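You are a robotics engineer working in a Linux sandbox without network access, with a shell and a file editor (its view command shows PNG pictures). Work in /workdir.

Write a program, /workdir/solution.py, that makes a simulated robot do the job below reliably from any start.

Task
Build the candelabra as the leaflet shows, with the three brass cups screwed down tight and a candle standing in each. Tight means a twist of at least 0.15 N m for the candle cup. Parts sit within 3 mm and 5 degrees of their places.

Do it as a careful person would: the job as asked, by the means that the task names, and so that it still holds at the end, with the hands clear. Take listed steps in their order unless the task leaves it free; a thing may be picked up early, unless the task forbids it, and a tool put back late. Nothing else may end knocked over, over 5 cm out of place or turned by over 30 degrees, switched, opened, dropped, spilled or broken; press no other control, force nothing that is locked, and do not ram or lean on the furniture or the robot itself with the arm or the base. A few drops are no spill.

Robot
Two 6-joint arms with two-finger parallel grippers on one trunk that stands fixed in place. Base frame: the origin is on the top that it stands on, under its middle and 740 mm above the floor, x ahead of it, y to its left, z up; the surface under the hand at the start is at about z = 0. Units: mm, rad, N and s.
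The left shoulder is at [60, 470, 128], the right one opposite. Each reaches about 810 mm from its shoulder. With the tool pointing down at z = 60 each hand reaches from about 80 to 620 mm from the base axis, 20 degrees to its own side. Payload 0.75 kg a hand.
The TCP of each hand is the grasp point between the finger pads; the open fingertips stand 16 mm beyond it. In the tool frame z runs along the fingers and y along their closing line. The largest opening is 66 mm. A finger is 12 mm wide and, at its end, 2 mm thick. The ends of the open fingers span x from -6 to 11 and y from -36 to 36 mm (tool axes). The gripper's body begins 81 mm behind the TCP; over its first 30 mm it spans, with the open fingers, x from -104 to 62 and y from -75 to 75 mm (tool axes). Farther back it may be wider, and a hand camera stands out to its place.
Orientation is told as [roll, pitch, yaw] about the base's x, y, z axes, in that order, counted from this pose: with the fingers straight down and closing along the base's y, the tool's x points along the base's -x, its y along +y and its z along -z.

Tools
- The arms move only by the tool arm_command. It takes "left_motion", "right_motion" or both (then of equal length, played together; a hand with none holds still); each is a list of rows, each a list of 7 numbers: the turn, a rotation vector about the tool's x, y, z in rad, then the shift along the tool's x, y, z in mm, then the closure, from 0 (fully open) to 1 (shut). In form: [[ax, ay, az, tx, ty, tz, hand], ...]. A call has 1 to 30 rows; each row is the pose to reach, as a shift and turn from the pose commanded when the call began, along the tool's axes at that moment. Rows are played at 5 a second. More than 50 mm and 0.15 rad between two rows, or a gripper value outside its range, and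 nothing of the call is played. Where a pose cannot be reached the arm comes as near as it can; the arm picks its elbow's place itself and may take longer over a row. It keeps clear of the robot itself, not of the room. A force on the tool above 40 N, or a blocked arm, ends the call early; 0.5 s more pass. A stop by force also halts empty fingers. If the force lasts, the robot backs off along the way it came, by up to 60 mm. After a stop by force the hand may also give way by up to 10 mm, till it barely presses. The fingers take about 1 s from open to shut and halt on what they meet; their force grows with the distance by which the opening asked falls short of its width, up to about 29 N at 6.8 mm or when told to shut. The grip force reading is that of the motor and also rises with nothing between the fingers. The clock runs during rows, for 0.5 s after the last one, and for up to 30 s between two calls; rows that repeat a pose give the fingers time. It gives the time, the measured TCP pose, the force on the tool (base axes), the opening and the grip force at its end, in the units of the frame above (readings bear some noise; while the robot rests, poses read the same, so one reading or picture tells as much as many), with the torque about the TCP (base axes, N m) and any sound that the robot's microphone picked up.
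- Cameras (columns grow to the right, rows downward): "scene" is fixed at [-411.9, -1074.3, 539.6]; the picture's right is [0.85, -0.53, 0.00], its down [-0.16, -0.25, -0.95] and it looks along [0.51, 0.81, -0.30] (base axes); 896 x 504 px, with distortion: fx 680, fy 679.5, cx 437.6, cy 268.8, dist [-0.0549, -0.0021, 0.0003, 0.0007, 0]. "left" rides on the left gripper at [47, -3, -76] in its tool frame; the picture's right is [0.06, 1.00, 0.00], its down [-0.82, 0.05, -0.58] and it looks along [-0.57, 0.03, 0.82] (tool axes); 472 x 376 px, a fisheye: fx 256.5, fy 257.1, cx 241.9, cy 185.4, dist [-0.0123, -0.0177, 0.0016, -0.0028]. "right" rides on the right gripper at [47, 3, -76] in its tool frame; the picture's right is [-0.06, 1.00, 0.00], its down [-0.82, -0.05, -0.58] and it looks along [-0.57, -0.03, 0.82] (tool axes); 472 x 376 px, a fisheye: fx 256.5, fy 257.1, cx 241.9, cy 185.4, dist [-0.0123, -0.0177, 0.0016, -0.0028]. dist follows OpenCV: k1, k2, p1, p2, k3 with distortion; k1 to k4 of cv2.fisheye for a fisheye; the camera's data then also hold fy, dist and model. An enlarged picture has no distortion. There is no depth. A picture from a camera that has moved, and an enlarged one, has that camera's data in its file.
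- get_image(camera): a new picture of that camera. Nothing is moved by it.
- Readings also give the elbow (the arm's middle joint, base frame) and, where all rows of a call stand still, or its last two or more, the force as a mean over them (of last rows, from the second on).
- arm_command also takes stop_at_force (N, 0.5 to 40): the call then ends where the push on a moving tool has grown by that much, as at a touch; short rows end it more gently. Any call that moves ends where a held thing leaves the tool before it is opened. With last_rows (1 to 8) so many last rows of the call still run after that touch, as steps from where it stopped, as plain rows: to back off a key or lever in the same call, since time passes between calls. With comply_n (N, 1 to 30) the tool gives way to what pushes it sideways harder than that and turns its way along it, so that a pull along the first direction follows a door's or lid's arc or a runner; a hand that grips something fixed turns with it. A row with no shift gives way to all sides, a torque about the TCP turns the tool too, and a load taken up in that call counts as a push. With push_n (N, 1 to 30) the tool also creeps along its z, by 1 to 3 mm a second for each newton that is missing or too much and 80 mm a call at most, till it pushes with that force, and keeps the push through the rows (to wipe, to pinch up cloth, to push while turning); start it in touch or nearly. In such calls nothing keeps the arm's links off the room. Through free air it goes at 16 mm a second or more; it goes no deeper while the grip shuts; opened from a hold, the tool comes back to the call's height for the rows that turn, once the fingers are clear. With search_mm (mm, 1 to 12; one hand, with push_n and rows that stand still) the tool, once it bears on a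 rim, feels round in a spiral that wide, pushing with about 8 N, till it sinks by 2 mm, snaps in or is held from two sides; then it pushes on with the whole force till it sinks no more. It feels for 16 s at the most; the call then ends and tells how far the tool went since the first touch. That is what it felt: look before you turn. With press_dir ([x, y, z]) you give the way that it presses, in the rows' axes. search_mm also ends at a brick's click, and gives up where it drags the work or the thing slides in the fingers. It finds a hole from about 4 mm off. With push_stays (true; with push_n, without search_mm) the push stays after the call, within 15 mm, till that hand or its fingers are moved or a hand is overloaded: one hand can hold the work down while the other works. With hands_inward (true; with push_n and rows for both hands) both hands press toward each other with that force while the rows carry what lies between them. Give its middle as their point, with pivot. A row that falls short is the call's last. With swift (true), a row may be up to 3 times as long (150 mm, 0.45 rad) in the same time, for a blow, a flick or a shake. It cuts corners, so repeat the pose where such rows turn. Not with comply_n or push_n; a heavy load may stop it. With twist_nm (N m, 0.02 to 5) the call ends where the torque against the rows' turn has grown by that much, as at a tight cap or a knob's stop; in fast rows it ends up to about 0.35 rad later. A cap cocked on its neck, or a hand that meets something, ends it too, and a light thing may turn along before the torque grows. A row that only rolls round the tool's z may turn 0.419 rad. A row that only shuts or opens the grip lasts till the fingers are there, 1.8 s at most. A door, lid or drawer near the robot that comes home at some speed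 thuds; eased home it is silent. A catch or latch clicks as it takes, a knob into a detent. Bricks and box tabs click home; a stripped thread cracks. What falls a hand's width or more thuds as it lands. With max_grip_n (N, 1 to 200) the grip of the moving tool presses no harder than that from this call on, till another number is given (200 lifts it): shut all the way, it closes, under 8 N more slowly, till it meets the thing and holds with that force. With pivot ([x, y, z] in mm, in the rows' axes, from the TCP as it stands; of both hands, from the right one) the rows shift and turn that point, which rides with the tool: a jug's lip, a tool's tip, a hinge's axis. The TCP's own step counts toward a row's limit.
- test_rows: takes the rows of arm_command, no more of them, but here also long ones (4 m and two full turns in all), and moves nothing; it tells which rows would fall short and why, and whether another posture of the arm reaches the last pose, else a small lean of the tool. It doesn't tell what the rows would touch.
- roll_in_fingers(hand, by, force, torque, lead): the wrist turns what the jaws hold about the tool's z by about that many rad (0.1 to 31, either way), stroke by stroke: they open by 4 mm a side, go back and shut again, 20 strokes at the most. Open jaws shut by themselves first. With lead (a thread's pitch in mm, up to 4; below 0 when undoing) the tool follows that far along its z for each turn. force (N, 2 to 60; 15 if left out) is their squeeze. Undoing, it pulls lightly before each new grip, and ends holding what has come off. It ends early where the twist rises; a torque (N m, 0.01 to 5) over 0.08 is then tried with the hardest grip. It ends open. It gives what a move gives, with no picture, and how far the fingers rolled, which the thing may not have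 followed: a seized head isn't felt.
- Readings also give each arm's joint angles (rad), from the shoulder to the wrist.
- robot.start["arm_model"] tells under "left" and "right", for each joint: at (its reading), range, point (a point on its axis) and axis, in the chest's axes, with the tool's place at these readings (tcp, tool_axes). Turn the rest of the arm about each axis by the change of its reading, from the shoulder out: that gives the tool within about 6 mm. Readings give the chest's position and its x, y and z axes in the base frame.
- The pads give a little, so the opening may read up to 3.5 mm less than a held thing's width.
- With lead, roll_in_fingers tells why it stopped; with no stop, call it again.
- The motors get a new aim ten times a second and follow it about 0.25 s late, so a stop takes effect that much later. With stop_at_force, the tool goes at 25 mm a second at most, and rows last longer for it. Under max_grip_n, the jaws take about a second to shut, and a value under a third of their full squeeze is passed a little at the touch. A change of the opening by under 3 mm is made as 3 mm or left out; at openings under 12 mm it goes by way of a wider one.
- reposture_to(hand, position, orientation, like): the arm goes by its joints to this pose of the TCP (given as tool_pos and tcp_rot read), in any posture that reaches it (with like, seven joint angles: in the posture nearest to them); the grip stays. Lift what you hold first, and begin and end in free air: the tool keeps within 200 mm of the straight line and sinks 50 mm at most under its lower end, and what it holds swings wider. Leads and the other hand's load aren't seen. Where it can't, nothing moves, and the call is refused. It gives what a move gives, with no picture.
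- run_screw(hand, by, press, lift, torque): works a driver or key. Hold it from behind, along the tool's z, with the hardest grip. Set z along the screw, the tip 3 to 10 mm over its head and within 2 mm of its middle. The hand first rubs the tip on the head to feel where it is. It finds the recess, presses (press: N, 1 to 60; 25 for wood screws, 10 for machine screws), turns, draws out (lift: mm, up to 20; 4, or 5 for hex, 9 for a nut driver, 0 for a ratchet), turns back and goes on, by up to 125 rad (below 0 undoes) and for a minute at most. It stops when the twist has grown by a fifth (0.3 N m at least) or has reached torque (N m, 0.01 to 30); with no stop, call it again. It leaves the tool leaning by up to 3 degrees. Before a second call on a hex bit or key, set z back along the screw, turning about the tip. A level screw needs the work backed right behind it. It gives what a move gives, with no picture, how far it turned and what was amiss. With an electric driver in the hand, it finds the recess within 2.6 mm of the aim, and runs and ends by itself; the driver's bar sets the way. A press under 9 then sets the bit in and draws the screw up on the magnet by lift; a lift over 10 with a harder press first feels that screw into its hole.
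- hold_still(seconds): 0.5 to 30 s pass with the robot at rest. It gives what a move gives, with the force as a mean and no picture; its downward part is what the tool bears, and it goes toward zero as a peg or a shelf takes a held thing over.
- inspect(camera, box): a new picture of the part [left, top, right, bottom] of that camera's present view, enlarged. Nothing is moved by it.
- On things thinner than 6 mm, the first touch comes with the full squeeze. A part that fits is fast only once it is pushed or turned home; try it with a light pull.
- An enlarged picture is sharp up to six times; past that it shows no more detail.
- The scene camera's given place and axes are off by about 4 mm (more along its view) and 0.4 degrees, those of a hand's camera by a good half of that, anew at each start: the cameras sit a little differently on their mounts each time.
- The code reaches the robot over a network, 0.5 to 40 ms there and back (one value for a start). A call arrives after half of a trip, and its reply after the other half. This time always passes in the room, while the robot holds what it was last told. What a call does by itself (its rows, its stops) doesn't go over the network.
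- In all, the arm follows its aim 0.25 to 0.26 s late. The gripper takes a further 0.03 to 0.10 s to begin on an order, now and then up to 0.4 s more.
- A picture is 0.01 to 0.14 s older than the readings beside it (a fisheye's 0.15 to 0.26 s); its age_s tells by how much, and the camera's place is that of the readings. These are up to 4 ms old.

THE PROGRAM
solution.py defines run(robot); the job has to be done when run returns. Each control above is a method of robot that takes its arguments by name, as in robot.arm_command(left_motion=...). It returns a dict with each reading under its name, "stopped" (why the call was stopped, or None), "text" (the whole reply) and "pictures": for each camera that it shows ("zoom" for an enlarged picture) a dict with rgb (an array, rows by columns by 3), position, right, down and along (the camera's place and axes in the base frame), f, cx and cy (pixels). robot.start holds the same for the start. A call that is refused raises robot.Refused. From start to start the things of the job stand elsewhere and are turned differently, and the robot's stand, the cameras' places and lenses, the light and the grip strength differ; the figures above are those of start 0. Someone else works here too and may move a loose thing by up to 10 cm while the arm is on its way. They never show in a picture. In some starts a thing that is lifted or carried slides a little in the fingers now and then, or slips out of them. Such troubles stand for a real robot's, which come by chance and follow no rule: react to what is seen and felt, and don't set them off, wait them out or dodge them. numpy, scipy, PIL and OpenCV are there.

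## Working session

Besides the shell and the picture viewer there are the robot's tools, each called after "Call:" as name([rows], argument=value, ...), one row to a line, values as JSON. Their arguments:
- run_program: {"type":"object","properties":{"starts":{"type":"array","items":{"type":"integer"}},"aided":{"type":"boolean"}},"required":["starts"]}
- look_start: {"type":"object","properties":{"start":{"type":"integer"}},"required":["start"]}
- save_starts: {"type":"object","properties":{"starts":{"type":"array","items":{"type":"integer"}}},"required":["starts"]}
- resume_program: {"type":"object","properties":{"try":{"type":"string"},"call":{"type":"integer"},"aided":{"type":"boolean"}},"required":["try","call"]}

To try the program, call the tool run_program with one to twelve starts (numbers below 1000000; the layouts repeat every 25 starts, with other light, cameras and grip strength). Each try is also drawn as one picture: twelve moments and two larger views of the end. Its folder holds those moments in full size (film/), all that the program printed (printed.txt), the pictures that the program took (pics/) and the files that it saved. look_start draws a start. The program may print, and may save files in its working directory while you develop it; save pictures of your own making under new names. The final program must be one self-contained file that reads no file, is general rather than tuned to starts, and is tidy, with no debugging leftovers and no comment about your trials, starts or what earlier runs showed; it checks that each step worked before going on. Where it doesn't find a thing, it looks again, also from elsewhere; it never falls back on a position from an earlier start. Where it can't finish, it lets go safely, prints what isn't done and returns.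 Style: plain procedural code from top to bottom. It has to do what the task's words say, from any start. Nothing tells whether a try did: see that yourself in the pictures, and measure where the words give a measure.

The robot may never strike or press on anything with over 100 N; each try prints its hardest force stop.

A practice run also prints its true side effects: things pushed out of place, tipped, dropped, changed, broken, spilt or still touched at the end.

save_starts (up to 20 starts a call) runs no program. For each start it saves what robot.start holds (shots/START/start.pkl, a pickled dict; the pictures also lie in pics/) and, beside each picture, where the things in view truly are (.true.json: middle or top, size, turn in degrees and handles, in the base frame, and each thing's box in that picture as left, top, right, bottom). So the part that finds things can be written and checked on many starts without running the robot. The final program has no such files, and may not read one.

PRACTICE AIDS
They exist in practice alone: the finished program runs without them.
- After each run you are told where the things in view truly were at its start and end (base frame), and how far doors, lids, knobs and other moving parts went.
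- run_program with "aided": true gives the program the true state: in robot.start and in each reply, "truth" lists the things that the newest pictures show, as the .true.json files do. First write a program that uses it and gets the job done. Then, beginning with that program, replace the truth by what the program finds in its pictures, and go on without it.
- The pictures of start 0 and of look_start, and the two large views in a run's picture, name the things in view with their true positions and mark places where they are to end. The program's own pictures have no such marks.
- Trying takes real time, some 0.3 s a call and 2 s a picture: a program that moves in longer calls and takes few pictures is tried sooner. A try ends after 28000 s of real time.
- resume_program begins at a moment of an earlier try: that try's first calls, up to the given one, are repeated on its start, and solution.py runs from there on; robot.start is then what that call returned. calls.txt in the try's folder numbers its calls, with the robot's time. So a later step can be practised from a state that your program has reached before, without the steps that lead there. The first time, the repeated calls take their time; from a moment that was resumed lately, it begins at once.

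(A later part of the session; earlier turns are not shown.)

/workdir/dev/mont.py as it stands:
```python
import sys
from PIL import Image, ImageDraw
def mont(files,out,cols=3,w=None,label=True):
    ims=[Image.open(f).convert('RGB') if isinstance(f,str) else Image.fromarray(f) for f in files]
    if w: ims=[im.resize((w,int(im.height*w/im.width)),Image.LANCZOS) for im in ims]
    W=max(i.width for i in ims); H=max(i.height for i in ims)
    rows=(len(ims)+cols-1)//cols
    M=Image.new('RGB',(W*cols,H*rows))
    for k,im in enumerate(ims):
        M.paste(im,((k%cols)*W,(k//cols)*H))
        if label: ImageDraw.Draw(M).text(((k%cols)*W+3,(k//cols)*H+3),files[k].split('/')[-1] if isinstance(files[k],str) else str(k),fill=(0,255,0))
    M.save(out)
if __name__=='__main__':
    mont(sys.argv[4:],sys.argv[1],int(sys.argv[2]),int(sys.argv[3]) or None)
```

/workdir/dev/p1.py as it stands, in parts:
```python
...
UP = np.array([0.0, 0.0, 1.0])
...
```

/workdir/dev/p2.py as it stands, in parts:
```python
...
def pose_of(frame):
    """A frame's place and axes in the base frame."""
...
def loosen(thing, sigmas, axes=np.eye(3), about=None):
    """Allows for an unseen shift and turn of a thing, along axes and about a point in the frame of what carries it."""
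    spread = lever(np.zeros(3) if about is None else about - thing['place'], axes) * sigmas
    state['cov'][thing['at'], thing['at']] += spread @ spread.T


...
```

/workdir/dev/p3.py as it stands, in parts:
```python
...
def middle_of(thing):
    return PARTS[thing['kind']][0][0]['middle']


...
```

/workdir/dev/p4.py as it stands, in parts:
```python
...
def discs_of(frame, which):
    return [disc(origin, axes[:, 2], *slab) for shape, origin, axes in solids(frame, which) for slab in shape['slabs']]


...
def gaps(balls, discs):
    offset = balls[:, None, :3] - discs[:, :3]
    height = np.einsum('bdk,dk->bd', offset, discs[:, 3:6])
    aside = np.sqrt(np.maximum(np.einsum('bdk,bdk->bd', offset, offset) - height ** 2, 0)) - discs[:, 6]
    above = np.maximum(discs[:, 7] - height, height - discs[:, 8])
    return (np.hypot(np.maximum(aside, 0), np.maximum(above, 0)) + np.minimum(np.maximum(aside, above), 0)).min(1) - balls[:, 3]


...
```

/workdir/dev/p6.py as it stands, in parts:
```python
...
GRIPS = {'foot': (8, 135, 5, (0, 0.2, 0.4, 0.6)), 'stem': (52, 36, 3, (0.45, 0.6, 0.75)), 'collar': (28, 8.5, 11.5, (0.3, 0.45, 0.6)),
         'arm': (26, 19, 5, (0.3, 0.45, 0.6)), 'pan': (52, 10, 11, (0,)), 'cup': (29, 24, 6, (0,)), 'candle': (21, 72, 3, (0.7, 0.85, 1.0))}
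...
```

```bash
cd /workdir; sed -n 158,208p dev/p2.py; sed -n 1,28p dev/p3.py; cat dev/p4.py
```

```text
    change[thing['at']] = slopes
    state['cov'] = change @ state['cov'] @ change.T
    thing.update(on=on, place=place, axes=axes)


def new_thing(kind):
    return enlist(dict(kind=kind, on=None, place=np.zeros(3), axes=np.eye(3), sunk=-99), [1.0] * 6)


def note_joints(hand, q):
    keep = np.exp(-np.linalg.norm(q - hand['joints']) / 0.6 - 0.003)
    wander = np.arange(hand['at'].start + 6, hand['at'].start + 12)
    state['cov'][wander] *= keep
    state['cov'][:, wander] *= keep
    state['cov'][wander, wander] += WANDER ** 2 * (1 - keep ** 2)
    hand['error'][6:12] *= keep
    hand['joints'] = q


def read_pose(reply, side):
    return np.array(reply[side + '_tool_pos']), Rotation.from_euler('xyz', reply[side + '_tcp_rot']).as_matrix() @ DOWN


def read_joints(reply, side):
    return np.array(reply[side + '_joint angles'])[[0, 1, 3, 4, 5, 6]] * MIRRORS[side]


def camera_axes(picture):
    return np.array([picture['right'], picture['down'], picture['along']], float).T


def white_balance(rgb):
    """The factors that give the table's wood its usual colour."""
    red, green, blue = rgb.reshape(-1, 3).T.astype(float)
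    wood = (red > 70) & (red < 245) & (blue < 0.75 * red)
    return np.array([1, 0.725, 0.47]) / [np.median(part[wood] / red[wood]) for part in (red, green, blue)]


def begin(robot):
    state.clear()
    state.update(robot=robot, cov=np.zeros((0, 0)), entries=[], fixtures=[])
    things.clear()
    for side in SHOULDERS:
        place, axes = read_pose(robot.start, side)
        picture = robot.start['pictures'][side]
        hand = hands[side] = dict(side=side, joints=read_joints(robot.start, side), error=np.zeros(15), lens=picture,
                                  mount=(axes.T @ (picture['position'] - place), axes.T @ camera_axes(picture)),
                                  tint=white_balance(picture['rgb']), aim=(place + 6 * UP, axes), closure=0.0,
                                  gap=robot.start[side + '_finger_gap'], reply=robot.start)
        enlist(hand, [0.035, 0.012, 0.015, 0.08, 0.03, 0.05] + [WANDER] * 6 + [4.0, 4.0, 2.5])
        hand['camera'] = enlist(dict(on=hand, place=hand['mount'][0], axes=hand['mount'][1]), [1.8] * 3 + [0.004] * 3)


# ---------------------------------------------------------------- seeing

def pixels(picture, points):
    return points[..., :2] / np.maximum(points[..., 2:], 1.0) * picture['f'] + [picture['cx'] - 0.25, picture['cy'] - 0.25]


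def prepare(hand, picture):
    """Adds to a picture its colours, the robot's own dark parts and a copy in which a change of material outweighs a shadow."""
    rgb = cv2.GaussianBlur(picture['rgb'].astype(np.float32), (0, 0), 0.8) * hand['tint'].astype(np.float32)
    lit = rgb[::4, ::4, 1]
    rgb *= 115 / np.clip(np.percentile(lit[lit >= min(55, lit.max())], 50), 80, 160)
    red, green, blue = np.moveaxis(rgb + 4, 2, 0)
    cold = blue / green
    dark = (red < 80) & (cold > 0.7) & (cold < 1.15) & (blue < 1.1 * red)
    dark = cv2.morphologyEx(dark.astype(np.uint8), cv2.MORPH_OPEN, np.ones((9, 9), np.uint8))
    picture['clear'] = cv2.dilate(dark, np.ones((7, 7), np.uint8)) == 0
    gleam = np.minimum((green - 140) / 25, (0.9 - cold) / 0.05)
    picture['colours'] = np.clip(np.dstack([np.maximum((0.64 - cold) / 0.07, gleam), (cold - 0.75) / 0.1, (cold - 0.95) / 0.1]), 0, 1)
    picture['plain'] = rgb @ np.array([[0.3, 0.5, 0.1], [-0.8, 0, 1.45], [-0.8, 1.1, 0]], np.float32).T
    picture['fields'] = {}
    return picture


def take_picture(hand, points):
    """An enlarged picture of some points (in the camera's frame), or None where they are out of view."""
    lens = hand['lens']


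# ---------------------------------------------------------------- room to move

def disc(origin, axis, radius, low, high):
    return [*origin, *axis, radius, low, high]


def rod_between(start, end, radius):
    return disc(start, unit(end - start), radius, -radius / 2, np.linalg.norm(end - start) + radius / 2)


def discs_of(frame, which):
    return [disc(origin, axes[:, 2], *slab) for shape, origin, axes in solids(frame, which) for slab in shape['slabs']]


def hand_balls(gap):
    """Balls (x, y, z, radius) that fill the gripper, in the tool's frame."""
    balls = [(54, 0, -86, 14), (0, 0, -125, 36), (0, 0, -165, 36), (0, 0, -200, 36)]
    balls += [(x, y, z, 24) for x, z in ((-55, -128), (-90, -120)) for y in (-14, 14)]
    balls += [(x, y, -92, 15) for x in (-16, 14) for y in range(-62, 63, 31)]
    for sign in (1, -1):
        for z in (15, 11, 6, 0, -7, -15, -25, -37, -52):
            radius, wide = 1 + (15 - z) * 0.19, 6 + (15 - z) * 0.33
            balls += [(x * (wide - radius), sign * (gap / 2 + radius), z, radius) for x in (-1, 0, 1)]
    return np.array(balls, float)


def carried(hand):
    return [thing for thing in things if thing['on'] is hand]


def load_balls(hand):
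    """Balls that cover what the hand holds, in the tool's frame."""
    balls = []
    for shape, origin, axes in solids(hand, carried(hand)):
        for radius, low, high in shape['slabs']:
            size = min(radius, 5.0)
            for z in np.arange(low + min(size, (high - low) / 2), high, 12):
                for angle in np.arange(0, 6.2, np.pi / 4 if radius > 5 else 7):
                    balls.append((*origin + axes @ [(radius - size) * np.cos(angle), (radius - size) * np.sin(angle), z], size))
    return np.array(balls).reshape(-1, 4)


def surroundings(hand, skip=()):
    """Everything that a hand must keep off, as discs."""
    discs = [disc(np.zeros(3), UP, 2000, -50, 0), disc(np.zeros(3), UP, 55, 0, 500), *state['fixtures']]
    discs += [disc(shoulder, UP, 80, -128, -35) for shoulder in SHOULDERS.values()]
    discs += discs_of(None, [thing for thing in things if thing['on'] is not hand and not any(thing is s for s in skip)])
    for other in hands.values():
        place, axes, points, _ = chain(other['side'], other['joints'])
        discs.append(disc(points[0], UP, 55, -40, 40))
        if other is not hand:
            discs += [rod_between(points[0], points[2], 55), rod_between(points[2], points[3], 40),
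                      disc(place, axes[:, 2], 62, -78, 16), disc(place, axes[:, 2], 80, -235, -78),
                      disc(place - 75 * axes[:, 0], axes[:, 2], 45, -152, -98)]
    return np.array(discs)


def gaps(balls, discs):
    offset = balls[:, None, :3] - discs[:, :3]
    height = np.einsum('bdk,dk->bd', offset, discs[:, 3:6])
    aside = np.sqrt(np.maximum(np.einsum('bdk,bdk->bd', offset, offset) - height ** 2, 0)) - discs[:, 6]
    above = np.maximum(discs[:, 7] - height, height - discs[:, 8])
    return (np.hypot(np.maximum(aside, 0), np.maximum(above, 0)) + np.minimum(np.maximum(aside, above), 0)).min(1) - balls[:, 3]


def clearance(hand, q, balls, discs):
    """The room left round a hand (with these balls) and its forearm, at joint readings q."""
    place, axes, points, _ = chain(hand['side'], true_joints(hand, q))
    placed = np.c_[balls[:, :3] @ axes.T + place + hand['error'][12:], balls[:, 3]]
    forearm = np.c_[np.linspace(points[2], points[3], 7), np.full(7, 34)]
    return min(gaps(np.r_[placed, forearm], discs).min(), gaps(placed, np.array([rod_between(points[0], points[2], 45)])).min())


def joints_for(hand, place, axes, near=None):
    """The joint readings at which the tool truly has this pose, or None."""
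    error = true_joints(hand, 0)
    q = solve(hand['side'], place - hand['error'][12:], axes, np.array([0, 0, 0, 0, 1.5, 0]) if near is None else near + error)
    return None if q is None or (q - error < LOWEST).any() or (q - error > HIGHEST).any() else q - error


def strain(q):
    """How awkward a posture is: stretched out, folded up, or with a straight or wound-up wrist."""
    if q is None:
        return np.inf
    return ((max(0, 1.0 - q[2]) * 3) ** 2 + (max(0, q[2] - 2.4) * 4) ** 2 + (max(0, 0.7 - q[4]) * 3) ** 2
            + (max(0, q[4] - 1.9) * 4) ** 2 + (q[3] / 1.2) ** 2 + (max(0, abs(q[5]) - 2) * 1.5) ** 2)


# ---------------------------------------------------------------- moving

DEAD_BAND = np.array([1.2, 1.5, 2, 1.5, 1.5, 4]) * 1e-3
STICKING = np.array([0, 0, 2, 6, 6, 6]) * 1e-3


class Stuck(Exception):
    """A step can't be finished."""


def take_reply(reply):
    for side, hand in hands.items():
        q = read_joints(reply, side)
        finer = solve(side, *read_pose(reply, side), q)
        note_joints(hand, q if finer is None or np.abs(finer - q).max() > 0.004 else finer)
        hand.update(reply=reply, gap=reply[side + '_finger_gap'])
    state['unsettled'] = 0.45


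def reset_aim(hand):
    hand['aim'] = read_pose(hand['reply'], hand['side'])


def send(hand, poses, **options):
    """Plays commanded poses, and tells whether all were played."""
    for first in range(0, len(poses), 20):
        place, axes = hand['aim']
        part = poses[first:first + 20]
        rows = [[*map(float, turn_of(axes.T @ a)), *map(float, axes.T @ (p - place)), float(hand['closure'])] for p, a in part]
        reply = state['robot'].arm_command(**{hand['side'] + '_motion': rows}, **options)
        take_reply(reply)
        hand['aim'] = part[-1]
        trace('sent', hand, reply)  #DEV
        if reply['stopped'] or not reply['text'].startswith('t:'):
            reset_aim(hand)
            return False
    return True


def lag(side, q):
    """By how much each joint's command has to lead it for the arm's weight, and by how much more or less for friction."""
    _, axes, points, joint_axes = chain(side, q)
    levers = (np.cross(points[3] + axes @ [-20, 0, 100] - points, -UP) * joint_axes).sum(1)
    return -levers * [0, 4.4e-5, 3.6e-5, 7e-5, 3e-5, 0], np.array([2.2, 0.03 * max(levers[1], 200), 5, 2.5, 2.5, 2.5]) * 1e-3


def follow(hand, path, pace, touching=False, **options):
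    """Moves through joint readings at pace mm a row, leading each joint by its lag."""
    side, before = hand['side'], hand['joints']
    start = solve(side, *hand['aim'], before)
    commands, last, way = [before if start is None else start], before, np.zeros(6)
    for q in path:
        moves = np.abs(q - last) > DEAD_BAND
        way, last = np.where(moves, np.sign(q - last), way), np.where(moves, q, last)
        sag, friction = lag(side, last)
        commands.append(last + sag + friction * way)
    fine = np.vstack([np.linspace(a, b, 1 + int(np.abs(b - a).max() / 0.03), endpoint=False) for a, b in zip(commands, commands[1:])] + commands[-1:])
    poses = [chain(side, q)[:2] for q in fine]
    way_along = np.cumsum([0] + [max(np.linalg.norm(b[0] - a[0]), 330 * np.linalg.norm(turn_of(a[1].T @ b[1])), 1e-6) for a, b in zip(poses, poses[1:])])
    stops = [0.0]
    while stops[-1] < way_along[-1]:
        stops.append(stops[-1] + min(pace, 6 + stops[-1], max(min(pace, 4), 0.55 * (way_along[-1] - stops[-1]))))
    done = send(hand, [chain(side, [np.interp(s, way_along, column) for column in fine.T])[:2] for s in stops[1:]], **options)
    if done and not touching:
        lead = commands[-1] - hand['joints']
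        slid = np.abs(hand['joints'] - before) > 0.004
        stuck = friction + STICKING
        expected = np.where(slid & (way != 0), 0.4 * lead + 0.6 * (sag + friction * way), np.clip(lead, sag - stuck, sag + stuck))
        hand['aim'] = chain(side, hand['joints'] + expected)[:2]
    trace('follow', hand, path[-1], commands[-1], way, touching)  #DEV
    return done


def slopes_at(hand, point):
    """How a point that rides on the tool moves with each joint."""
    points, axes = chain(hand['side'], true_joints(hand, hand['joints']))[2:]
    return np.cross(axes, point - hand['error'][12:] - points).T


def nudge(hand, point, shift, counted, joints, **options):
    """Shifts such a point along the counted axes with only some joints; their friction holds the others."""
    q = hand['joints'].copy()
    q[joints] += np.linalg.lstsq(slopes_at(hand, point)[np.ix_(counted, joints)], shift[counted], rcond=None)[0]
    return follow(hand, [q], 4, **options)


def straight(hand, start, end, near):
    """Joint readings along a straight line between two tool poses, or None."""
    swing = turn_of(end[1] @ start[1].T)
    count = 1 + int(max(np.linalg.norm(end[0] - start[0]) / 8, np.linalg.norm(swing) / 0.05))
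    path = [near]
    for part in np.arange(1, count + 1) / count:
        path.append(joints_for(hand, start[0] + (end[0] - start[0]) * part, turn(swing * part) @ start[1], path[-1]))
        if path[-1] is None or np.abs(path[-1] - path[-2]).max() > 0.5:
            return None
    return path[1:]


def glide(hand, place, axes, pace=15, **options):
    path = straight(hand, pose_of(hand), (place, axes), hand['joints'])
    if path is None:
        raise Stuck('a pose is out of reach')
    return follow(hand, path, pace, **options)


def rise(hand, height, pace=20, **options):
    """Goes straight up, as far as the arm reaches."""
    place, axes = pose_of(hand)
    for part in (1, 0.75, 0.5, 0.25):
        path = straight(hand, (place, axes), (place + UP * height * part, axes), hand['joints'])
        if path is not None and path[-1][2] > 0.4:
            return follow(hand, path, pace, **options)
    return False


def travel(hand, goal):
    """Goes to joint readings by a way that keeps clear of everything."""
    balls, discs, start = np.r_[hand_balls(hand['gap']), load_balls(hand)], surroundings(hand), hand['joints']
    ends = [(chain(hand['side'], q)[0], clearance(hand, q, balls, discs)) for q in (start, goal)]

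    def length(a, b):
        return np.linalg.norm((b - a) * [500, 450, 350, 200, 200, 100])

    def free(a, b):
        for part in sorted(np.linspace(0, 1, 3 + int(length(a, b) / 18))[1:], key=lambda p: abs(p - 0.5)):
            q = a + (b - a) * part
            place = chain(hand['side'], q)[0]
            if clearance(hand, q, balls, discs) < min(28, *[room - 2 + 0.12 * np.linalg.norm(place - end) for end, room in ends]):
                return False
        return True

    def raised(q, height):
        place, axes = chain(hand['side'], true_joints(hand, q))[:2]
        higher = joints_for(hand, place + hand['error'][12:] + UP * height, axes, q)
        return q if higher is None else higher

    random = np.random.default_rng(0)
    ways = [[]] + [[raised(start, a), raised(goal, b)] for a in (0, 40, 90, 150, 220) for b in (0, 40, 90, 150, 220)]
    for _ in range(150):
        middle = start + (goal - start) * random.random() + random.normal(size=6) * [0.2, 0.35, 0.3, 0.2, 0.3, 0.2] - [0, 0.2, 0, 0, 0, 0]
        ways.append([raised(start, random.choice([0, 40, 100])), np.clip(middle, LOWEST, HIGHEST), raised(goal, random.choice([0, 40, 100]))])
    for way in sorted(ways, key=lambda w: sum(map(length, [start] + w, w + [goal]))):
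        if all(map(free, [start] + way, way + [goal])):
            return follow(hand, way + [goal], 40)
    raise Stuck('no free way')


def set_fingers(hand, gap, **options):
    hand['closure'] = float(np.clip(1 - gap / 66, 0, 1))
    send(hand, [hand['aim']] * 3, **options)


def leaning(heading, tilt, roll=0.0):
    """Tool axes that point down, leaned by tilt toward a heading."""
    return about_z(heading) @ about_y(-tilt) @ DOWN @ about_z(roll)


def go_and_view(hand, point, distance, floor=0, wish=(0.0, 0.0, 0.0)):
    """Brings the hand's camera to where it sees a point, with the tool above a floor and near a wished heading, tilt and roll."""
    balls, discs = np.r_[hand_balls(hand['gap']), load_balls(hand)], surroundings(hand)
    sight = hand['camera']['axes'] @ [0, -0.34, 0.94]
    outward = np.arctan2(*(point - SHOULDERS[hand['side']])[1::-1])
    options = []
    for aside in np.arange(-1.8, 1.9, 0.3):
        for tilt in np.arange(-0.45, 1.25, 0.15):
            for far in (1, 1.25, 1.5):
                axes = leaning(outward + aside, tilt, wish[2])
                place = point - axes @ (sight * distance * far + hand['camera']['place'])
                q = joints_for(hand, place, axes)
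                if q is not None and place[2] > floor:
                    options.append((strain(q) + 1.5 * (aside - wish[0]) ** 2 + 3 * (tilt - wish[1]) ** 2 + 4 * (far - 1), q))
    for _, q in sorted(options, key=lambda option: option[0])[:150]:
        if clearance(hand, q, balls, discs) > 30:
            return travel(hand, q)
    return False


def park(hand):
    side = 1 if hand['side'] == 'left' else -1
    travel(hand, joints_for(hand, np.array([270, 400.0 * side, 330]), leaning(-0.3 * side, 0.2)))
```

```bash
cd /workdir; cat dev/p5.py dev/p6.py dev/x1.py dev/dbg.py
```

```text
# ---------------------------------------------------------------- finding things

# How high a kind's underside may lie while it waits, and what it rests on (radius, top over that underside).
RESTS = {'foot': (0, []), 'stem': (12, [(90, 0)]), 'collar': (12, [(90, 0)]), 'arm': (40, [(10, 0), (120, -28)]),
         'pan': (12, [(70, 0)]), 'cup': (12, [(70, 0)]), 'candle': (8, [(36, 22)])}


def overlaps(thing):
    """Whether a thing's believed place is taken by another thing."""
    discs = discs_of(None, [other for other in things if other is not thing])
    place, axes = pose_of(thing)
    return bool(discs) and gaps(np.array([[*place + axes @ middle_of(thing), 9]]), np.array(discs))[0] < 0


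def candidates(hand, picture, thing, around, reach):
    """Where in a picture a thing may stand, within reach of a point: (score, place, axes), best first."""
    origin, view = pose_of(hand['camera'])
    tile = min(reach, 70)
    spread = view.T @ np.diag([tile / 3, tile / 3, 7]) ** 2 @ view
    found = []
    for dx in np.arange(tile - reach, reach, 2 * tile):
        for dy in np.arange(tile - reach, reach, 2 * tile):
            for yaw in np.arange(0, np.pi, np.pi / 14) if thing['kind'] == 'arm' else [0]:
                place, axes = np.array([around[0] + dx, around[1] + dy, RESTS[thing['kind']][0]]), about_z(yaw)
                samples = sample(picture, thing, view.T @ (place - origin), view.T @ axes)
                if len(samples[0]) > 25:
                    shifts, scores = search(picture, samples, spread, 3.0 if thing['kind'] in ('arm', 'foot') else 1.0, 3, 1500 if thing['kind'] == 'arm' else 6000)
                    found += [(score, place + view @ shift, axes) for shift, score in zip(shifts, scores)]
    return sorted(found, key=lambda option: -option[0])


def spot(hand, thing, options):
    """Checks likely places of a thing in enlarged pictures, and keeps the first that holds."""
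    origin, view = pose_of(hand['camera'])
    tried = []
    while options and options[0][0] > 0.2 and len(tried) < 5:
        score, place, axes = options.pop(0)
        settle(thing, None, place, axes, [1e-3] * 3 + [0.003, 0.003, 1e-3])
        if overlaps(thing) or any(np.linalg.norm((place - other)[:2]) < 8 for other in tried):
            continue
        tried.append(place)
        tied = np.eye(len(state['cov']))
        tied[thing['at'].start + np.array([0, 1, 2, 5])] = np.linalg.solve(lever(place, np.eye(3)), slopes_of(hand['camera']))[[0, 1, 2, 5]]
        state['cov'] = tied @ state['cov'] @ tied.T
        loosen(thing, [3, 3, 8, 0, 0, 0], view)
        loosen(thing, [0, 0, 0, 0, 0, 0.12 * (thing['kind'] == 'arm')])
        trace('note', f'try {thing["kind"]} {score:.2f} at {place.round()}')  #DEV
        if see(hand, thing) or see(hand, thing):
            height = np.eye(1, 6, 2) / (0.3 if thing['kind'] == 'foot' else 12)
            learn(thing, None, np.zeros(3), thing['place'] * [1, 1, 0] + UP * RESTS[thing['kind']][0], thing['axes'], height)
            if not overlaps(thing):
                return True
    return False


def wide_picture(hand):
    return take_picture(hand, np.array([[-1.0, 0, 1], [1, 0, 1], [0, -0.9, 1], [0, 0.45, 1]]))


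def survey(hand, wanted, stations):
    """Looks from one station after another until all wanted kinds are found."""
    wanted = list(wanted)
    for station in stations:
        if not wanted:
            break
        if not go_and_view(hand, np.array([*station, 0.0]), 370, 290, (0.5 * np.sign(station[1]), -0.2, 0)):
            continue
        picture = wide_picture(hand)
        for thing in things:
            if np.linalg.norm(pose_of(thing)[0][:2] - station) < 160:
                see(hand, thing)
        for kind in dict.fromkeys(wanted):
            options = None
            while kind in wanted:
                thing = state.pop('spare', None) or new_thing(kind)
                thing.update(kind=kind, sunk=30 if kind == 'candle' else -99)
                options = candidates(hand, picture, thing, station, 140) if options is None else options
                if not spot(hand, thing, options):
                    state['spare'] = thing
                    break
                things.append(thing)
                wanted.remove(kind)
    return wanted


def near(point, reach):
    return [thing for thing in things if thing['on'] is None and np.linalg.norm((pose_of(thing)[0] - point)[:2]) < reach]


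def calibrate(hand, point, floor, wishes):
    """Looks at the things round a point from several postures, which shows how the arm differs from its readings."""
    for wish in wishes:
        if go_and_view(hand, point, 250, floor, wish):
            for thing in near(point, 140):
                see(hand, thing)


def note_rests():
    """Adds what the waiting things stand on to the obstacles."""
    for thing in things:
        state['fixtures'] += [disc(pose_of(thing)[0], UP, radius, -60, top) for radius, top in RESTS[thing['kind']][1]]


def note_leaflet(cups):
    """Keeps the hands off the leaflet, which leans back just behind the row of cups."""
    front, face = max(pose_of(cup)[0][0] for cup in cups) + 50, about_y(0.33)
    state['fixtures'] += [disc([front, y, 0] + face[:, 2] * 140, face[:, 0], 145, 0, 60) for y in range(250, 551, 75)]


# ---------------------------------------------------------------- taking and placing

# For each kind: its width, how high on it the pads bear, how far beyond the TCP on the fingers, and the tool's tilts.
GRIPS = {'foot': (8, 135, 5, (0, 0.2, 0.4, 0.6)), 'stem': (52, 36, 3, (0.45, 0.6, 0.75)), 'collar': (28, 8.5, 11.5, (0.3, 0.45, 0.6)),
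         'arm': (26, 19, 5, (0.3, 0.45, 0.6)), 'pan': (52, 10, 11, (0,)), 'cup': (29, 24, 6, (0,)), 'candle': (21, 72, 3, (0.7, 0.85, 1.0))}
SPINS = [about_z(angle) for angle in np.arange(0, 2 * np.pi, np.pi / 16)]


def tool_for(hold, place, axes):
    """The tool pose that brings a thing with this hold (its pose in the tool's frame) to a place and axes."""
    tool = axes @ hold[1].T
    return place - tool @ hold[0], tool


def hold_of(thing):
    return thing['place'], thing['axes']


def open_gap(thing):
    return min(66, GRIPS[thing['kind']][0] + 16)


def best_placing(hand, thing, hold, places, spins):
    """The cost and the thing's axes with which the hand best serves all these places."""
    balls, discs = hand_balls(open_gap(thing)), surroundings(hand, [thing])
    options = []
    for axes in spins:
        postures = [joints_for(hand, *tool_for(hold, place, axes)) for place in places]
        options.append((max(map(strain, postures)), axes, postures))
    best = np.inf, None
    for cost, axes, postures in sorted(options, key=lambda option: option[0]):
        if cost >= best[0]:
            break
        room = min(clearance(hand, q, balls, discs) for q in postures)
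        if room > 0.5 and cost + 6 / (room + 1) < best[0]:
            best = cost + 6 / (room + 1), axes
    return best


def plan_grip(hand, thing, places, spins, avoid=()):
    """The hold with which the hand can both take a thing and bring it to the places."""
    _, height, depth, tilts = GRIPS[thing['kind']]
    place, axes = pose_of(thing)
    balls, discs = hand_balls(open_gap(thing)), surroundings(hand)
    above_tips = balls[balls[:, 2] < -5]
    best = np.inf, None
    for tilt in tilts:
        placing = None
        for heading in np.arange(0, 2 * np.pi, np.pi / 12):
            grip = leaning(heading, tilt).T
            hold = UP * depth - grip @ UP * height, grip
            tcp, tool = tool_for(hold, place, axes)
            postures = [joints_for(hand, tcp - tool[:, 2] * back, tool) for back in (0, 25, 60)]
            cost = max(map(strain, postures)) + sum(4 * (tool[:, 1] @ other) ** 8 for other in avoid)
            if cost >= best[0] or min(clearance(hand, q, balls, discs) for q in postures) < -1.5:
                continue
            room = min(clearance(hand, q, above_tips, discs) for q in postures)
            if placing is None or thing['kind'] == 'arm':
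                placing = best_placing(hand, thing, hold, places, spins)[0]
            if room > 2 and cost + 15 / room + placing < best[0]:
                best = cost + 15 / room + placing, hold
    trace('note', f'grip {thing["kind"]} cost {best[0]:.1f}', best[1] and np.degrees(np.arccos(-best[1][1][2, 2])))  #DEV
    return best[1]


def home_in(hand, goal, tolerance, tries=6):
    """Brings the tool within a tolerance of a pose (given by a function, as the belief may change)."""
    for _ in range(tries):
        (place, axes), (wanted, wanted_axes) = pose_of(hand), goal()
        miss, square = wanted - place, np.linalg.norm(turn_of(axes @ wanted_axes.T)) < 0.03
        trace('note', '   home', miss, np.degrees(turn_of(axes @ wanted_axes.T)))  #DEV
        if square and np.linalg.norm(miss * [1, 1, 0.7]) < tolerance:
            return True
        if square and np.linalg.norm(miss) < 4 and abs(miss @ axes[:, 2]) < tolerance:
            nudge(hand, place, miss, [0, 1, 2], [3, 4])
        else:
            glide(hand, wanted, wanted_axes)
    return False


def allow_slip(thing, amount):
    """A held thing may slide between the pads and swing about the line that joins them."""
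    loosen(thing, np.array([1, 0.2, 1, 0.005, 0.03, 0.005]) * amount, about=UP * GRIPS[thing['kind']][2])


def take(hand, thing, places, spins):
    """Takes a thing and lifts it clear of its rest."""
    width = GRIPS[thing['kind']][0]
    hold = plan_grip(hand, thing, places, spins)
    if hold is None:
        raise Stuck('no grip')

    def goal(back):
        tcp, tool = tool_for(hold, *pose_of(thing))
        return tcp - tool[:, 2] * back, tool

    set_fingers(hand, open_gap(thing))
    travel(hand, joints_for(hand, *goal(60)))
    if not see(hand, thing):
        raise Stuck('not seen')
    home_in(hand, lambda: goal(28), 2.5, 2)
    if not see(hand, thing):
        raise Stuck('not seen')
    home_in(hand, lambda: goal(0), 1.2)
    see(hand, thing)
    home_in(hand, lambda: goal(0), 0.8 if thing['kind'] == 'cup' else 1.3)
    set_fingers(hand, 0)
    trace('note', 'gap', hand['gap'], hand['reply'][hand['side'] + '_grip_force'])  #DEV
    hand_over(thing, hand)
    loosen(thing, [0.7, 1.5, 0.7, 0.012, 0.012, 0.012])
    loosen(thing, [0, 0, 0, 0, 0, 0.13], thing['axes'])
    see(hand, thing)
    trace('note', 'hold', thing['place'] - hold[0], np.degrees(turn_of(thing['axes'] @ hold[1].T)))  #DEV
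    rise(hand, 34, 8)
    allow_slip(thing, 1)
    thing['sunk'] = -99
    see(hand, thing)
    trace('note', 'hold', thing['place'] - hold[0], np.degrees(turn_of(thing['axes'] @ hold[1].T)))  #DEV


def let_go(hand, thing, on):
    hand_over(thing, on)
    set_fingers(hand, open_gap(thing) - 4)
    place, axes = pose_of(hand)
    glide(hand, place - axes[:, 2] * 45, axes)


def bring_foot(hand, foot, spot):
    """Carries the foot by its rod, just clear of the table, to where both hands reach it."""
    take(hand, foot, [spot, spot + UP * 20], SPINS)
    axes = best_placing(hand, foot, hold_of(foot), [spot, spot + UP * 20], SPINS)[1]
    glide(hand, *tool_for(hold_of(foot), spot + UP * 15, axes), 25)
    home_in(hand, lambda: tool_for(hold_of(foot), spot + UP * 6, axes), 3, 2)
    glide(hand, *tool_for(hold_of(foot), spot - UP * 5, axes), 4, touching=True)
    let_go(hand, foot, None)
    settle(foot, None, foot['place'] * [1, 1, 0], axes, [4, 4, 0.2, 0.002, 0.002, 0.01])
    see(hand, foot)


def point_of(host, point):
    place, axes = pose_of(host)
    return place + axes @ point


def allow_nudges():
    """The candelabra may have slid a little, and its arm may have swung."""
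    for thing in state['built']:
        loosen(thing, {'foot': [1.5, 1.5, 0, 0, 0, 0.01], 'arm': [0.3, 0.3, 0.1, 0.008, 0.008, 0.05]}.get(thing['kind'], [0.2, 0.2, 0.1, 0.003, 0.003, 0]))


def lower_onto(hand, thing, host, seat, tip, spins):
    """Brings the held thing over a seat of the host and lowers it over the tip that stands this high above the seat."""
    def point(height):
        return point_of(host, seat + UP * height)

    axes = best_placing(hand, thing, hold_of(thing), [point(0), point(tip + 30)], spins)[1]
    if axes is None:
        raise Stuck('no way to place it')

    def goal(height):
        return tool_for(hold_of(thing), point(height), axes)

    def miss():
        """How high the thing is over the tip, and how far beside it the shoulder alone would lower it."""
        place = pose_of(thing)[0]
        way = slopes_at(hand, place)[:, 1]
        height = (place - point(tip))[2]
        trace('note', '  offset', place - point(tip), np.degrees(relative(thing, host)[1][:2, 2]), hand['reply'][hand['side'] + '_ft_force'])  #DEV
        return height, place - way * height / way[2] - point(tip)

    def look():
        return all([see(hand, host, seat + UP * (tip - 5), 25), see(hand, thing)])

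    def centre(tolerance):
        for _ in range(6):
            aside = miss()[1]
            if np.linalg.norm(aside) < tolerance:
                break
            nudge(hand, pose_of(thing)[0], -aside, [0, 1], [3, 4])

    def sink(height, touching=False):
        nudge(hand, pose_of(thing)[0], UP * (height - miss()[0]), [2], [1], touching=touching)

    tcp, tool = goal(tip + 30)
    travel(hand, joints_for(hand, tcp - tool[:, 0] * {'pan': 42, 'cup': 15}.get(thing['kind'], 0), tool))
    allow_slip(thing, 0.6)
    for other in state['built']:
        if other['kind'] in ('foot', 'arm'):
            see(hand, other)
    if not look():
        raise Stuck('not seen')
    for attempt in range(4):
        for _ in range(4):
            q = joints_for(hand, *goal(tip))
            q[1] += 13 / slopes_at(hand, point(tip))[2, 1]
            follow(hand, [q], 12)
            height, aside = miss()
            if np.linalg.norm(aside) < 3 and abs(height - 13) < 4:
                break
        look()
        centre(1.2)
        for _ in range(4):
            if miss()[0] < 6:
                break
            sink(4)
        look()
        centre(0.5)
        sink(-4 if thing['kind'] == 'cup' else -8, True)
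        miss()
        allow_slip(thing, 1)
        look()
        if miss()[0] < (1 if thing['kind'] == 'cup' else -4):
            break
    else:
        raise Stuck('it does not go on')
    if thing['kind'] == 'cup':
        return axes
    if tip > 15:
        for height in np.linspace(tip - 8, 4, 2 + int(tip / 40))[1:]:
            glide(hand, *goal(height), 8)
            miss()
    sink(-tip - 2, True)
    miss()
    return axes


def fit_part(hand, thing, host, seat, tip, spins):
    take(hand, thing, [point_of(host, seat + UP * height) for height in (0, tip + 30)], spins)
    axes = lower_onto(hand, thing, host, seat, tip, spins)
    if thing['kind'] == 'cup':
        return
    let_go(hand, thing, host)
    allow_nudges()
    settle(thing, host, seat, pose_of(host)[1].T @ axes, [0.5, 0.5, 1.5, 0.008, 0.008, 0.1])
    state['built'].append(thing)
    see(hand, host)
    see(hand, thing)
    trace('note', 'placed', thing['kind'], thing['place'] - seat, np.degrees(thing['axes'][:2, 2]))  #DEV


def of_kind(kind):
    return [thing for thing in things if thing['kind'] == kind]


def loose(kind):
    return [thing for thing in of_kind(kind) if thing['on'] is None]


def run(robot):
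    label = restore(robot)
    if label is None:
        begin(Spy(robot))
    left, right = hands['left'], hands['right']

    def s_find():
        for hand in (left, right):
            rise(hand, 320 - pose_of(hand)[0][2])
        park(right)
        print('missing', survey(left, ['foot'], [(260, 120), (330, 60), (180, 120), (260, 220)]))
        foot = things[0]
        state['built'] = [foot]
        calibrate(left, pose_of(foot)[0] + UP * 60, 260, [(0, 0, 1.4), (0.6, 0.5, 0), (-0.6, 0.5, 0)])
        print('missing', survey(left, ['pan'] * 3 + ['cup'] * 3, [(260, 360), (300, 430), (200, 330), (200, 460)]))
        note_leaflet(of_kind('cup'))
        calibrate(left, np.mean([pose_of(t)[0] for t in things[1:]], 0), 200, [(0, 0, 1.4), (0, 0, -1.4)])
        bring_foot(left, foot, np.array([262.0, 45, 0]))
        park(left)
        calibrate(right, pose_of(foot)[0] + UP * 60, 200, [(0, 0.3, 0), (0.6, 0.6, 0.7), (-0.6, 0.6, -0.7)])
        state['cov'] *= 4
        print('missing', survey(right, ['stem', 'arm', 'collar'] + ['candle'] * 3, [(260, -290), (370, -310), (200, -350), (300, -180)]))
        calibrate(right, pose_of(of_kind('arm')[0])[0], 200, [(0, 0, 1.4), (0, 0, -1.4)])
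        note_rests()

    def s_stack():
        foot, stem, collar, arm = (of_kind(k)[0] for k in ('foot', 'stem', 'collar', 'arm'))
        fit_part(right, stem, foot, UP * 34, 132, SPINS)
        fit_part(right, collar, foot, UP * 109, 57, SPINS)
        fit_part(right, arm, foot, UP * 123, 43, [about_z(0.44), about_z(0.44 + np.pi)])
        park(right)

    def s_pans():
        foot, arm = (of_kind(k)[0] for k in ('foot', 'arm'))
        for host, seat in ((foot, UP * 153), (arm, STUDS[0]), (arm, STUDS[1])):
            fit_part(left, min(loose('pan'), key=lambda t: t['place'][1]), host, seat, 13, SPINS)

    def s_cup():
        foot, arm = (of_kind(k)[0] for k in ('foot', 'arm'))
        fit_part(left, min(loose('cup'), key=lambda t: t['place'][1]), foot, UP * 158.4, 7.6, SPINS)

    def s_roll():
        print(left['joints'], [t for t in DEV['truth'] if t['name'] == 'candle cup'])

    steps = [s_find, s_stack, s_pans, s_cup, s_roll]
    try:
        for step in steps[[s.__name__ for s in steps].index(label) if label else 0:]:
            if step.__name__ != label:
                checkpoint(step.__name__)
            step()
    finally:
        dev_save()


# ---------------------------------------------------------------- DEV
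import pickle
np.set_printoptions(precision=1, suppress=True, linewidth=200)
LOG = open('log.txt', 'w', buffering=1)


def log(*a):
    print(*a, file=LOG)


DEV = dict(n=0, follow=[], views=[], pics=True, truth=None, t=0, calls=0, last=0)
NAMES = {'candelabra foot': ('foot', 83), 'china stem': ('stem', 37.5), 'brass collar': ('collar', 7), 'brass arm': ('arm', 2), 'drip pan': ('pan', 6.5), 'candle cup': ('cup', 18), 'dinner candle': ('candle', 70)}


def truth_of(thing):
    place, axes = pose_of(thing)
    best = None
    for t in DEV['truth'] or []:
        if NAMES.get(t['name'], (0,))[0] == thing['kind']:
            d = place + axes[:, 2] * NAMES[t['name']][1] - t['centre']
            if best is None or np.linalg.norm(d) < np.linalg.norm(best[0]):
                best = d, t
    return '' if best is None else f" err{best[0]} true{best[1]['centre']} tilt{best[1].get('tilt')} yaw{best[1].get('yaw')}"


def trace(what, *a):
    if what == 'note':
        log(f"[{DEV['t']:.0f}]", *a)
    if what == 'sent':
        hand, reply = a
        DEV['t'] = reply['t']
        if reply['stopped'] or not reply['text'].startswith('t:'):
            log(f"[{DEV['t']:.0f}] !!", reply['stopped'], '|', reply['text'].split('\nt:')[0][:500])
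    if what == 'follow':
        hand, goal, cmd, way, touching = a
        DEV['follow'].append((hand['side'], DEV['t'], goal, cmd, way, hand['joints'].copy(), touching, len(carried(hand))))
    if what == 'see':
        hand, thing, picture, found, good = a
        DEV['n'] += 1
        place, axes = pose_of(thing)
        s = f"[{DEV['t']:.0f}]  see#{DEV['n']} {hand['side'][0]} {thing['kind']} {'ok' if good else 'NO'}"
        if found:
            s += f" q{found['quality']:.2f} s{found['surprise']:.0f} sh{found['share']:.1f} mv{found['move'][:3]}{np.degrees(found['move'][3:])} d{np.linalg.norm(found['place']):.0f}"
        log(s + truth_of(thing))
        if picture and DEV['pics']:
            im = picture['rgb'].copy()
            im[~picture['clear']] = im[~picture['clear']] // 2 + np.uint8([0, 0, 40])
            for u, h in zip(found['at'], found['hits']) if found else ():
                cv2.circle(im, tuple(np.int32(u * 16)), 14, (0, 255, 0) if h > .5 else (255, 0, 0), -1, cv2.LINE_AA, 4)
            cv2.imwrite(f"v{DEV['n']:03d}.jpg", im[::-1, ::-1, ::-1])
            if found:
                DEV['views'].append(dict(n=DEV['n'], kind=thing['kind'], side=hand['side'], held=thing['on'] is hand, good=good, tint=hand['tint'], sunk=thing['sunk'],
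                                         pic=dict(f=picture['f'], cx=picture['cx'], cy=picture['cy'], png=cv2.imencode('.png', picture['rgb'])[1]),
                                         place=found['place'] - found['axes'] @ found['point'], axes=found['axes'], quality=found['quality'],
                                         others=[(o['kind'], *relative(o, hand['camera'])[:2]) for o in things if o is not thing]))


class Spy:
    def __init__(self, robot):
        self.robot, self.start, self.Refused = robot, robot.start, robot.Refused
        DEV['truth'] = robot.start.get('truth')

    def __getattr__(self, name):
        def call(**k):
            r = getattr(self.robot, name)(**k)
            DEV['calls'] += 1
            DEV['last'] = r.get('t')
            if r.get('truth'):
                DEV['truth'] = r['truth']
            return r
        return call


def dev_save():
    pickle.dump(dict(follow=DEV['follow'], views=DEV['views']), open('dev.pkl', 'wb'))
    for side, hand in hands.items():
        log(side, 'offsets', hand['error'][:6] * 1e3, hand['error'][12:], 'cam', hand['camera']['place'] - hand['mount'][0])
    for thing in things:
        place, axes = pose_of(thing)
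        log(thing['kind'], place, np.degrees(axes[:2, 2]))


def checkpoint(label):
    state['robot'].hold_still(seconds=0.5)
    log(f"=== {label}: call {DEV['calls']} t {DEV['last']}")
    pickle.dump((label, {k: v for k, v in state.items() if k != 'robot'}, hands, things, DEV['calls'], DEV['truth']), open(f"ck_{DEV['last']:.1f}.pkl", 'wb'))


def restore(robot):
    import glob
    import os
    if robot.start['t'] < 1:
        return None
    path = max(glob.glob(f"/workdir/runs/*/ck_{robot.start['t']:.1f}.pkl"), key=os.path.getmtime)
    label, s, h, t, DEV['calls'], truth = pickle.load(open(path, 'rb'))
    state.update(s, robot=Spy(robot)); hands.update(h); things[:] = t
    DEV['truth'] = truth
    log('restored', path, label)
    return label
```

```bash
cd /workdir/runs/017_start10; python3 ../../dev/mont.py /tmp/m.png 3 500 v087.jpg v088.jpg v089.jpg v090.jpg v091.jpg v092.jpg
```

```text
(no output)
```

View /tmp/m.png

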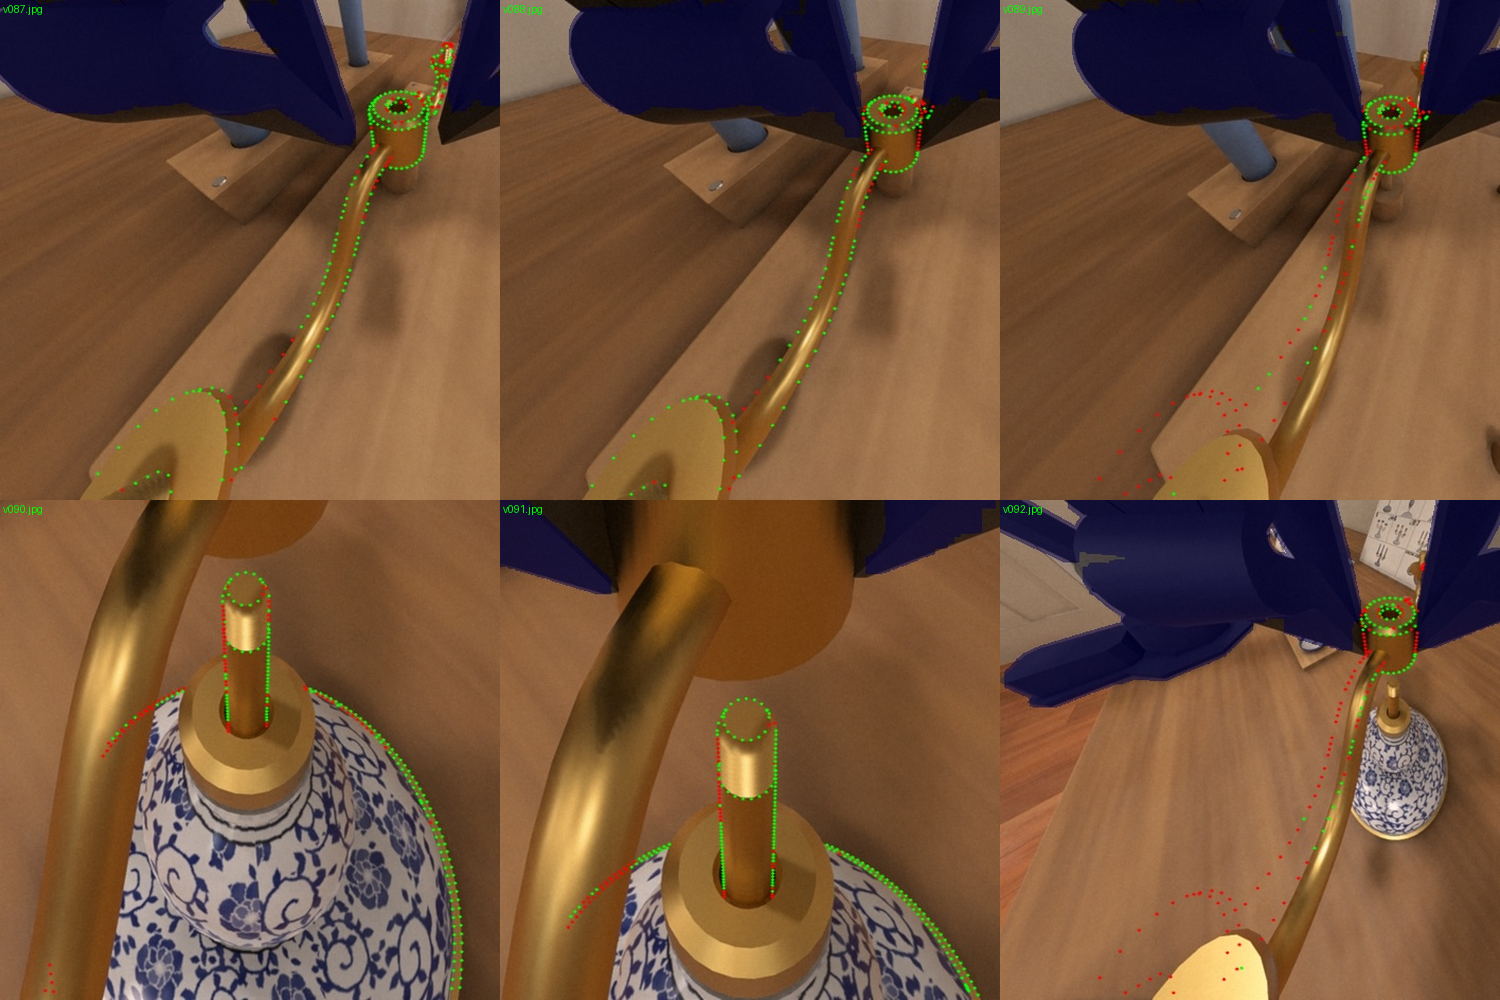

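```bash
cd /workdir; grep -n "candle\|===" runs/017_start10/log.txt | cut -c1-190 | head -30; grep "foot" runs/017_start10/log.txt | cut -c1-170 | sed -n 8,16p
```

```text
1:=== s_find: call 1 t 1.1
61:[96] try candle 0.74 at [ 401. -343.   13.]
62:[96]  see#37 r candle ok q0.90 s6 sh1.0 mv[-0.5  7.8 17.8][0. 0. 0.] d493 err[-14.2   1.6   5.1] true[415.0, -345.0, 78.0] tilt0 yaw180.0
63:[96] try candle 0.45 at [ 399. -351.   13.]
64:[96]  see#38 r candle ok q0.93 s8 sh1.0 mv[ 6.9  4.6 24. ][ 0. -0. -0.] d497 err[-15.7  -5.9   5.1] true[415.0, -345.0, 78.0] tilt0 yaw180.0
65:[96] try candle 0.34 at [ 408. -268.   13.]
66:[96]  see#39 r candle ok q0.91 s14 sh1.0 mv[-14.7   3.5  11.5][ 0. -0. -0.] d492 err[-7.3 17.1  4.6] true[415.0, -285.0, 78.0] tilt0 yaw180.0
67:[96] try candle 0.34 at [ 399. -271.   12.]
68:[96]  see#40 r candle ok q0.82 s8 sh1.0 mv[-11.7  -0.   -2.2][ 0. -0. -0.] d472 err[-16.5  14.    3.8] true[415.0, -285.0, 78.0] tilt0 yaw180.0
72:[103]  see#44 r candle ok q0.91 s1 sh1.0 mv[-1.3  0.2 -1.2][-0.   0.1  0.1] d262 err[ 4.4  4.2 -1.2] true[415.0, -345.0, 78.0] tilt0 yaw180.0
73:[103]  see#45 r candle NO err[ 5.1  4.1 -1.2] true[415.0, -285.0, 78.0] tilt0 yaw180.0
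74:[103]  see#46 r candle ok q0.69 s5 sh0.2 mv[13.7  0.3 16.4][0. 0. 0.] d256 err[-14.8   3.1   3.9] true[415.0, -285.0, 78.0] tilt0 yaw180.0
78:[112]  see#50 r candle ok q0.88 s2 sh1.0 mv[0.  0.1 1.2][-0. -0. -0.] d217 err[ 4.3 -0.1 -0.1] true[415.0, -345.0, 78.0] tilt0 yaw180.0
79:[112]  see#51 r candle ok q0.86 s1 sh1.0 mv[ 1.9  1.2 -0.5][-0. -0. -0.] d232 err[ 6.6  1.1 -1.9] true[415.0, -285.0, 78.0] tilt0 yaw180.0
80:[112]  see#52 r candle ok q0.94 s1 sh1.0 mv[-1.4 -0.5  0.5][0. 0. 0.] d241 err[ 3.3  0.9 -9.9] true[415.0, -285.0, 78.0] tilt0 yaw180.0
81:=== s_stack: call 91 t 114.4
197:candle [ 418.6 -343.9    7.2] [-0.  -0.1]
198:candle [ 419.  -283.5    7.2] [ 0.  -0.1]
199:candle [ 418.7 -283.6   -2.8] [ 0.1 -0.1]
[61]  see#24 l foot ok q0.84 s0 sh0.9 mv[ 0.1  0.2 -0.2][-0. -0. -0.] d224 err[7.2 9.1 0. ] true[300.0, 95.0, 83.0] tilt0 yaw-95.0
[64]  see#25 l foot ok q0.85 s0 sh0.9 mv[ 0.3 -0.  -0.2][ 0. -0. -0.] d197 err[7.3 9.2 0. ] true[300.0, 95.0, 83.0] tilt0 yaw-95.0
[66]  see#26 l foot ok q0.86 s0 sh0.9 mv[ 0.1 -0.2 -0.2][-0.4 -0.1 -0. ] d198 err[7.2 8.8 0.2] true[300.0, 95.0, 83.0] tilt0 yaw-95.0
[68]  see#27 l foot ok q0.84 s0 sh0.9 mv[-0.1  0.8  0.8][-0.6 -0.  -0. ] d198 err[6.8 9.7 0.5] true[299.0, 97.0, 107.0] tilt1 yaw-94.0
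[77]  see#28 l foot ok q0.85 s0 sh0.8 mv[-0.2  0.1 -0.5][-0.1  0.   0. ] d250 err[9.3 7.7 0. ] true[254.0, 36.0, 83.0] tilt0 yaw-97.0
[85]  see#29 r foot ok q0.71 s5 sh1.0 mv[ 23.2  -4.3 -19.6][0.6 3.9 5.1] d271 err[9.2 7.9 0. ] true[254.0, 36.0, 83.0] tilt0 yaw-97.0
[89]  see#30 r foot ok q0.84 s5 sh1.0 mv[-6.9 -1.1 -1.9][-0.3 -0.  -0.2] d284 err[7.5 5.  0. ] true[254.0, 36.0, 83.0] tilt0 yaw-97.0
[92]  see#31 r foot ok q0.84 s1 sh1.0 mv[ 1.9  0.7 -1.1][-0.2  0.   0.2] d281 err[5.6 2.2 0. ] true[254.0, 36.0, 83.0] tilt0 yaw-97.0
[137]  see#58 r foot ok q0.80 s0 sh0.8 mv[ 0.  -0.4  0.4][-0.1  0.   0. ] d262 err[5.2 2.3 0.1] true[254.0, 36.0, 83.0] tilt0 yaw-97.0
```

```bash
cd /workdir; python3 - <<'E'
import re
s=open('dev/p5.py').read()
s=s.replace('''    discs = discs_of(None, [other for other in things if other is not thing])
    place, axes = pose_of(thing)
    return bool(discs) and gaps(np.array([[*place + axes @ middle_of(thing), 9]]), np.array(discs))[0] < 0
''','''    others = [other for other in things if other is not thing]
    place, axes = pose_of(thing)
    if any(other['kind'] == thing['kind'] and np.linalg.norm((pose_of(other)[0] - place)[:2]) < 38 for other in others):
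        return True
    return bool(others) and gaps(np.array([[*place + axes @ middle_of(thing), 9]]), np.array(discs_of(None, others)))[0] < 0
''')
open('dev/p5.py','w').write(s)
s=open('dev/p6.py').read()
s=s.replace('''    loosen(thing, np.array([1, 0.2, 1, 0.005, 0.03, 0.005]) * amount, about=UP * GRIPS[thing['kind']][2])
''','''    loosen(thing, np.array([1, 0.2, 1, 0.005, 0.03, 0.005]) * amount, about=UP * GRIPS[thing['kind']][2])
    loosen(thing, [0, 0, 0, 0, 0, 0.1 * amount * (thing['kind'] == 'arm')], thing['axes'])
''')
open('dev/p6.py','w').write(s)
E
cat dev/build.sh; bash dev/build.sh x1
```

```text
#!/bin/bash
# build.sh X : development build with dev/X.py as the job
cd /workdir; cat dev/p1.py dev/p2.py dev/p3.py dev/p4.py dev/p5.py $(ls dev/p6.py 2>/dev/null) dev/dbg.py dev/$1.py > solution.py; python3 -m py_compile solution.py
```

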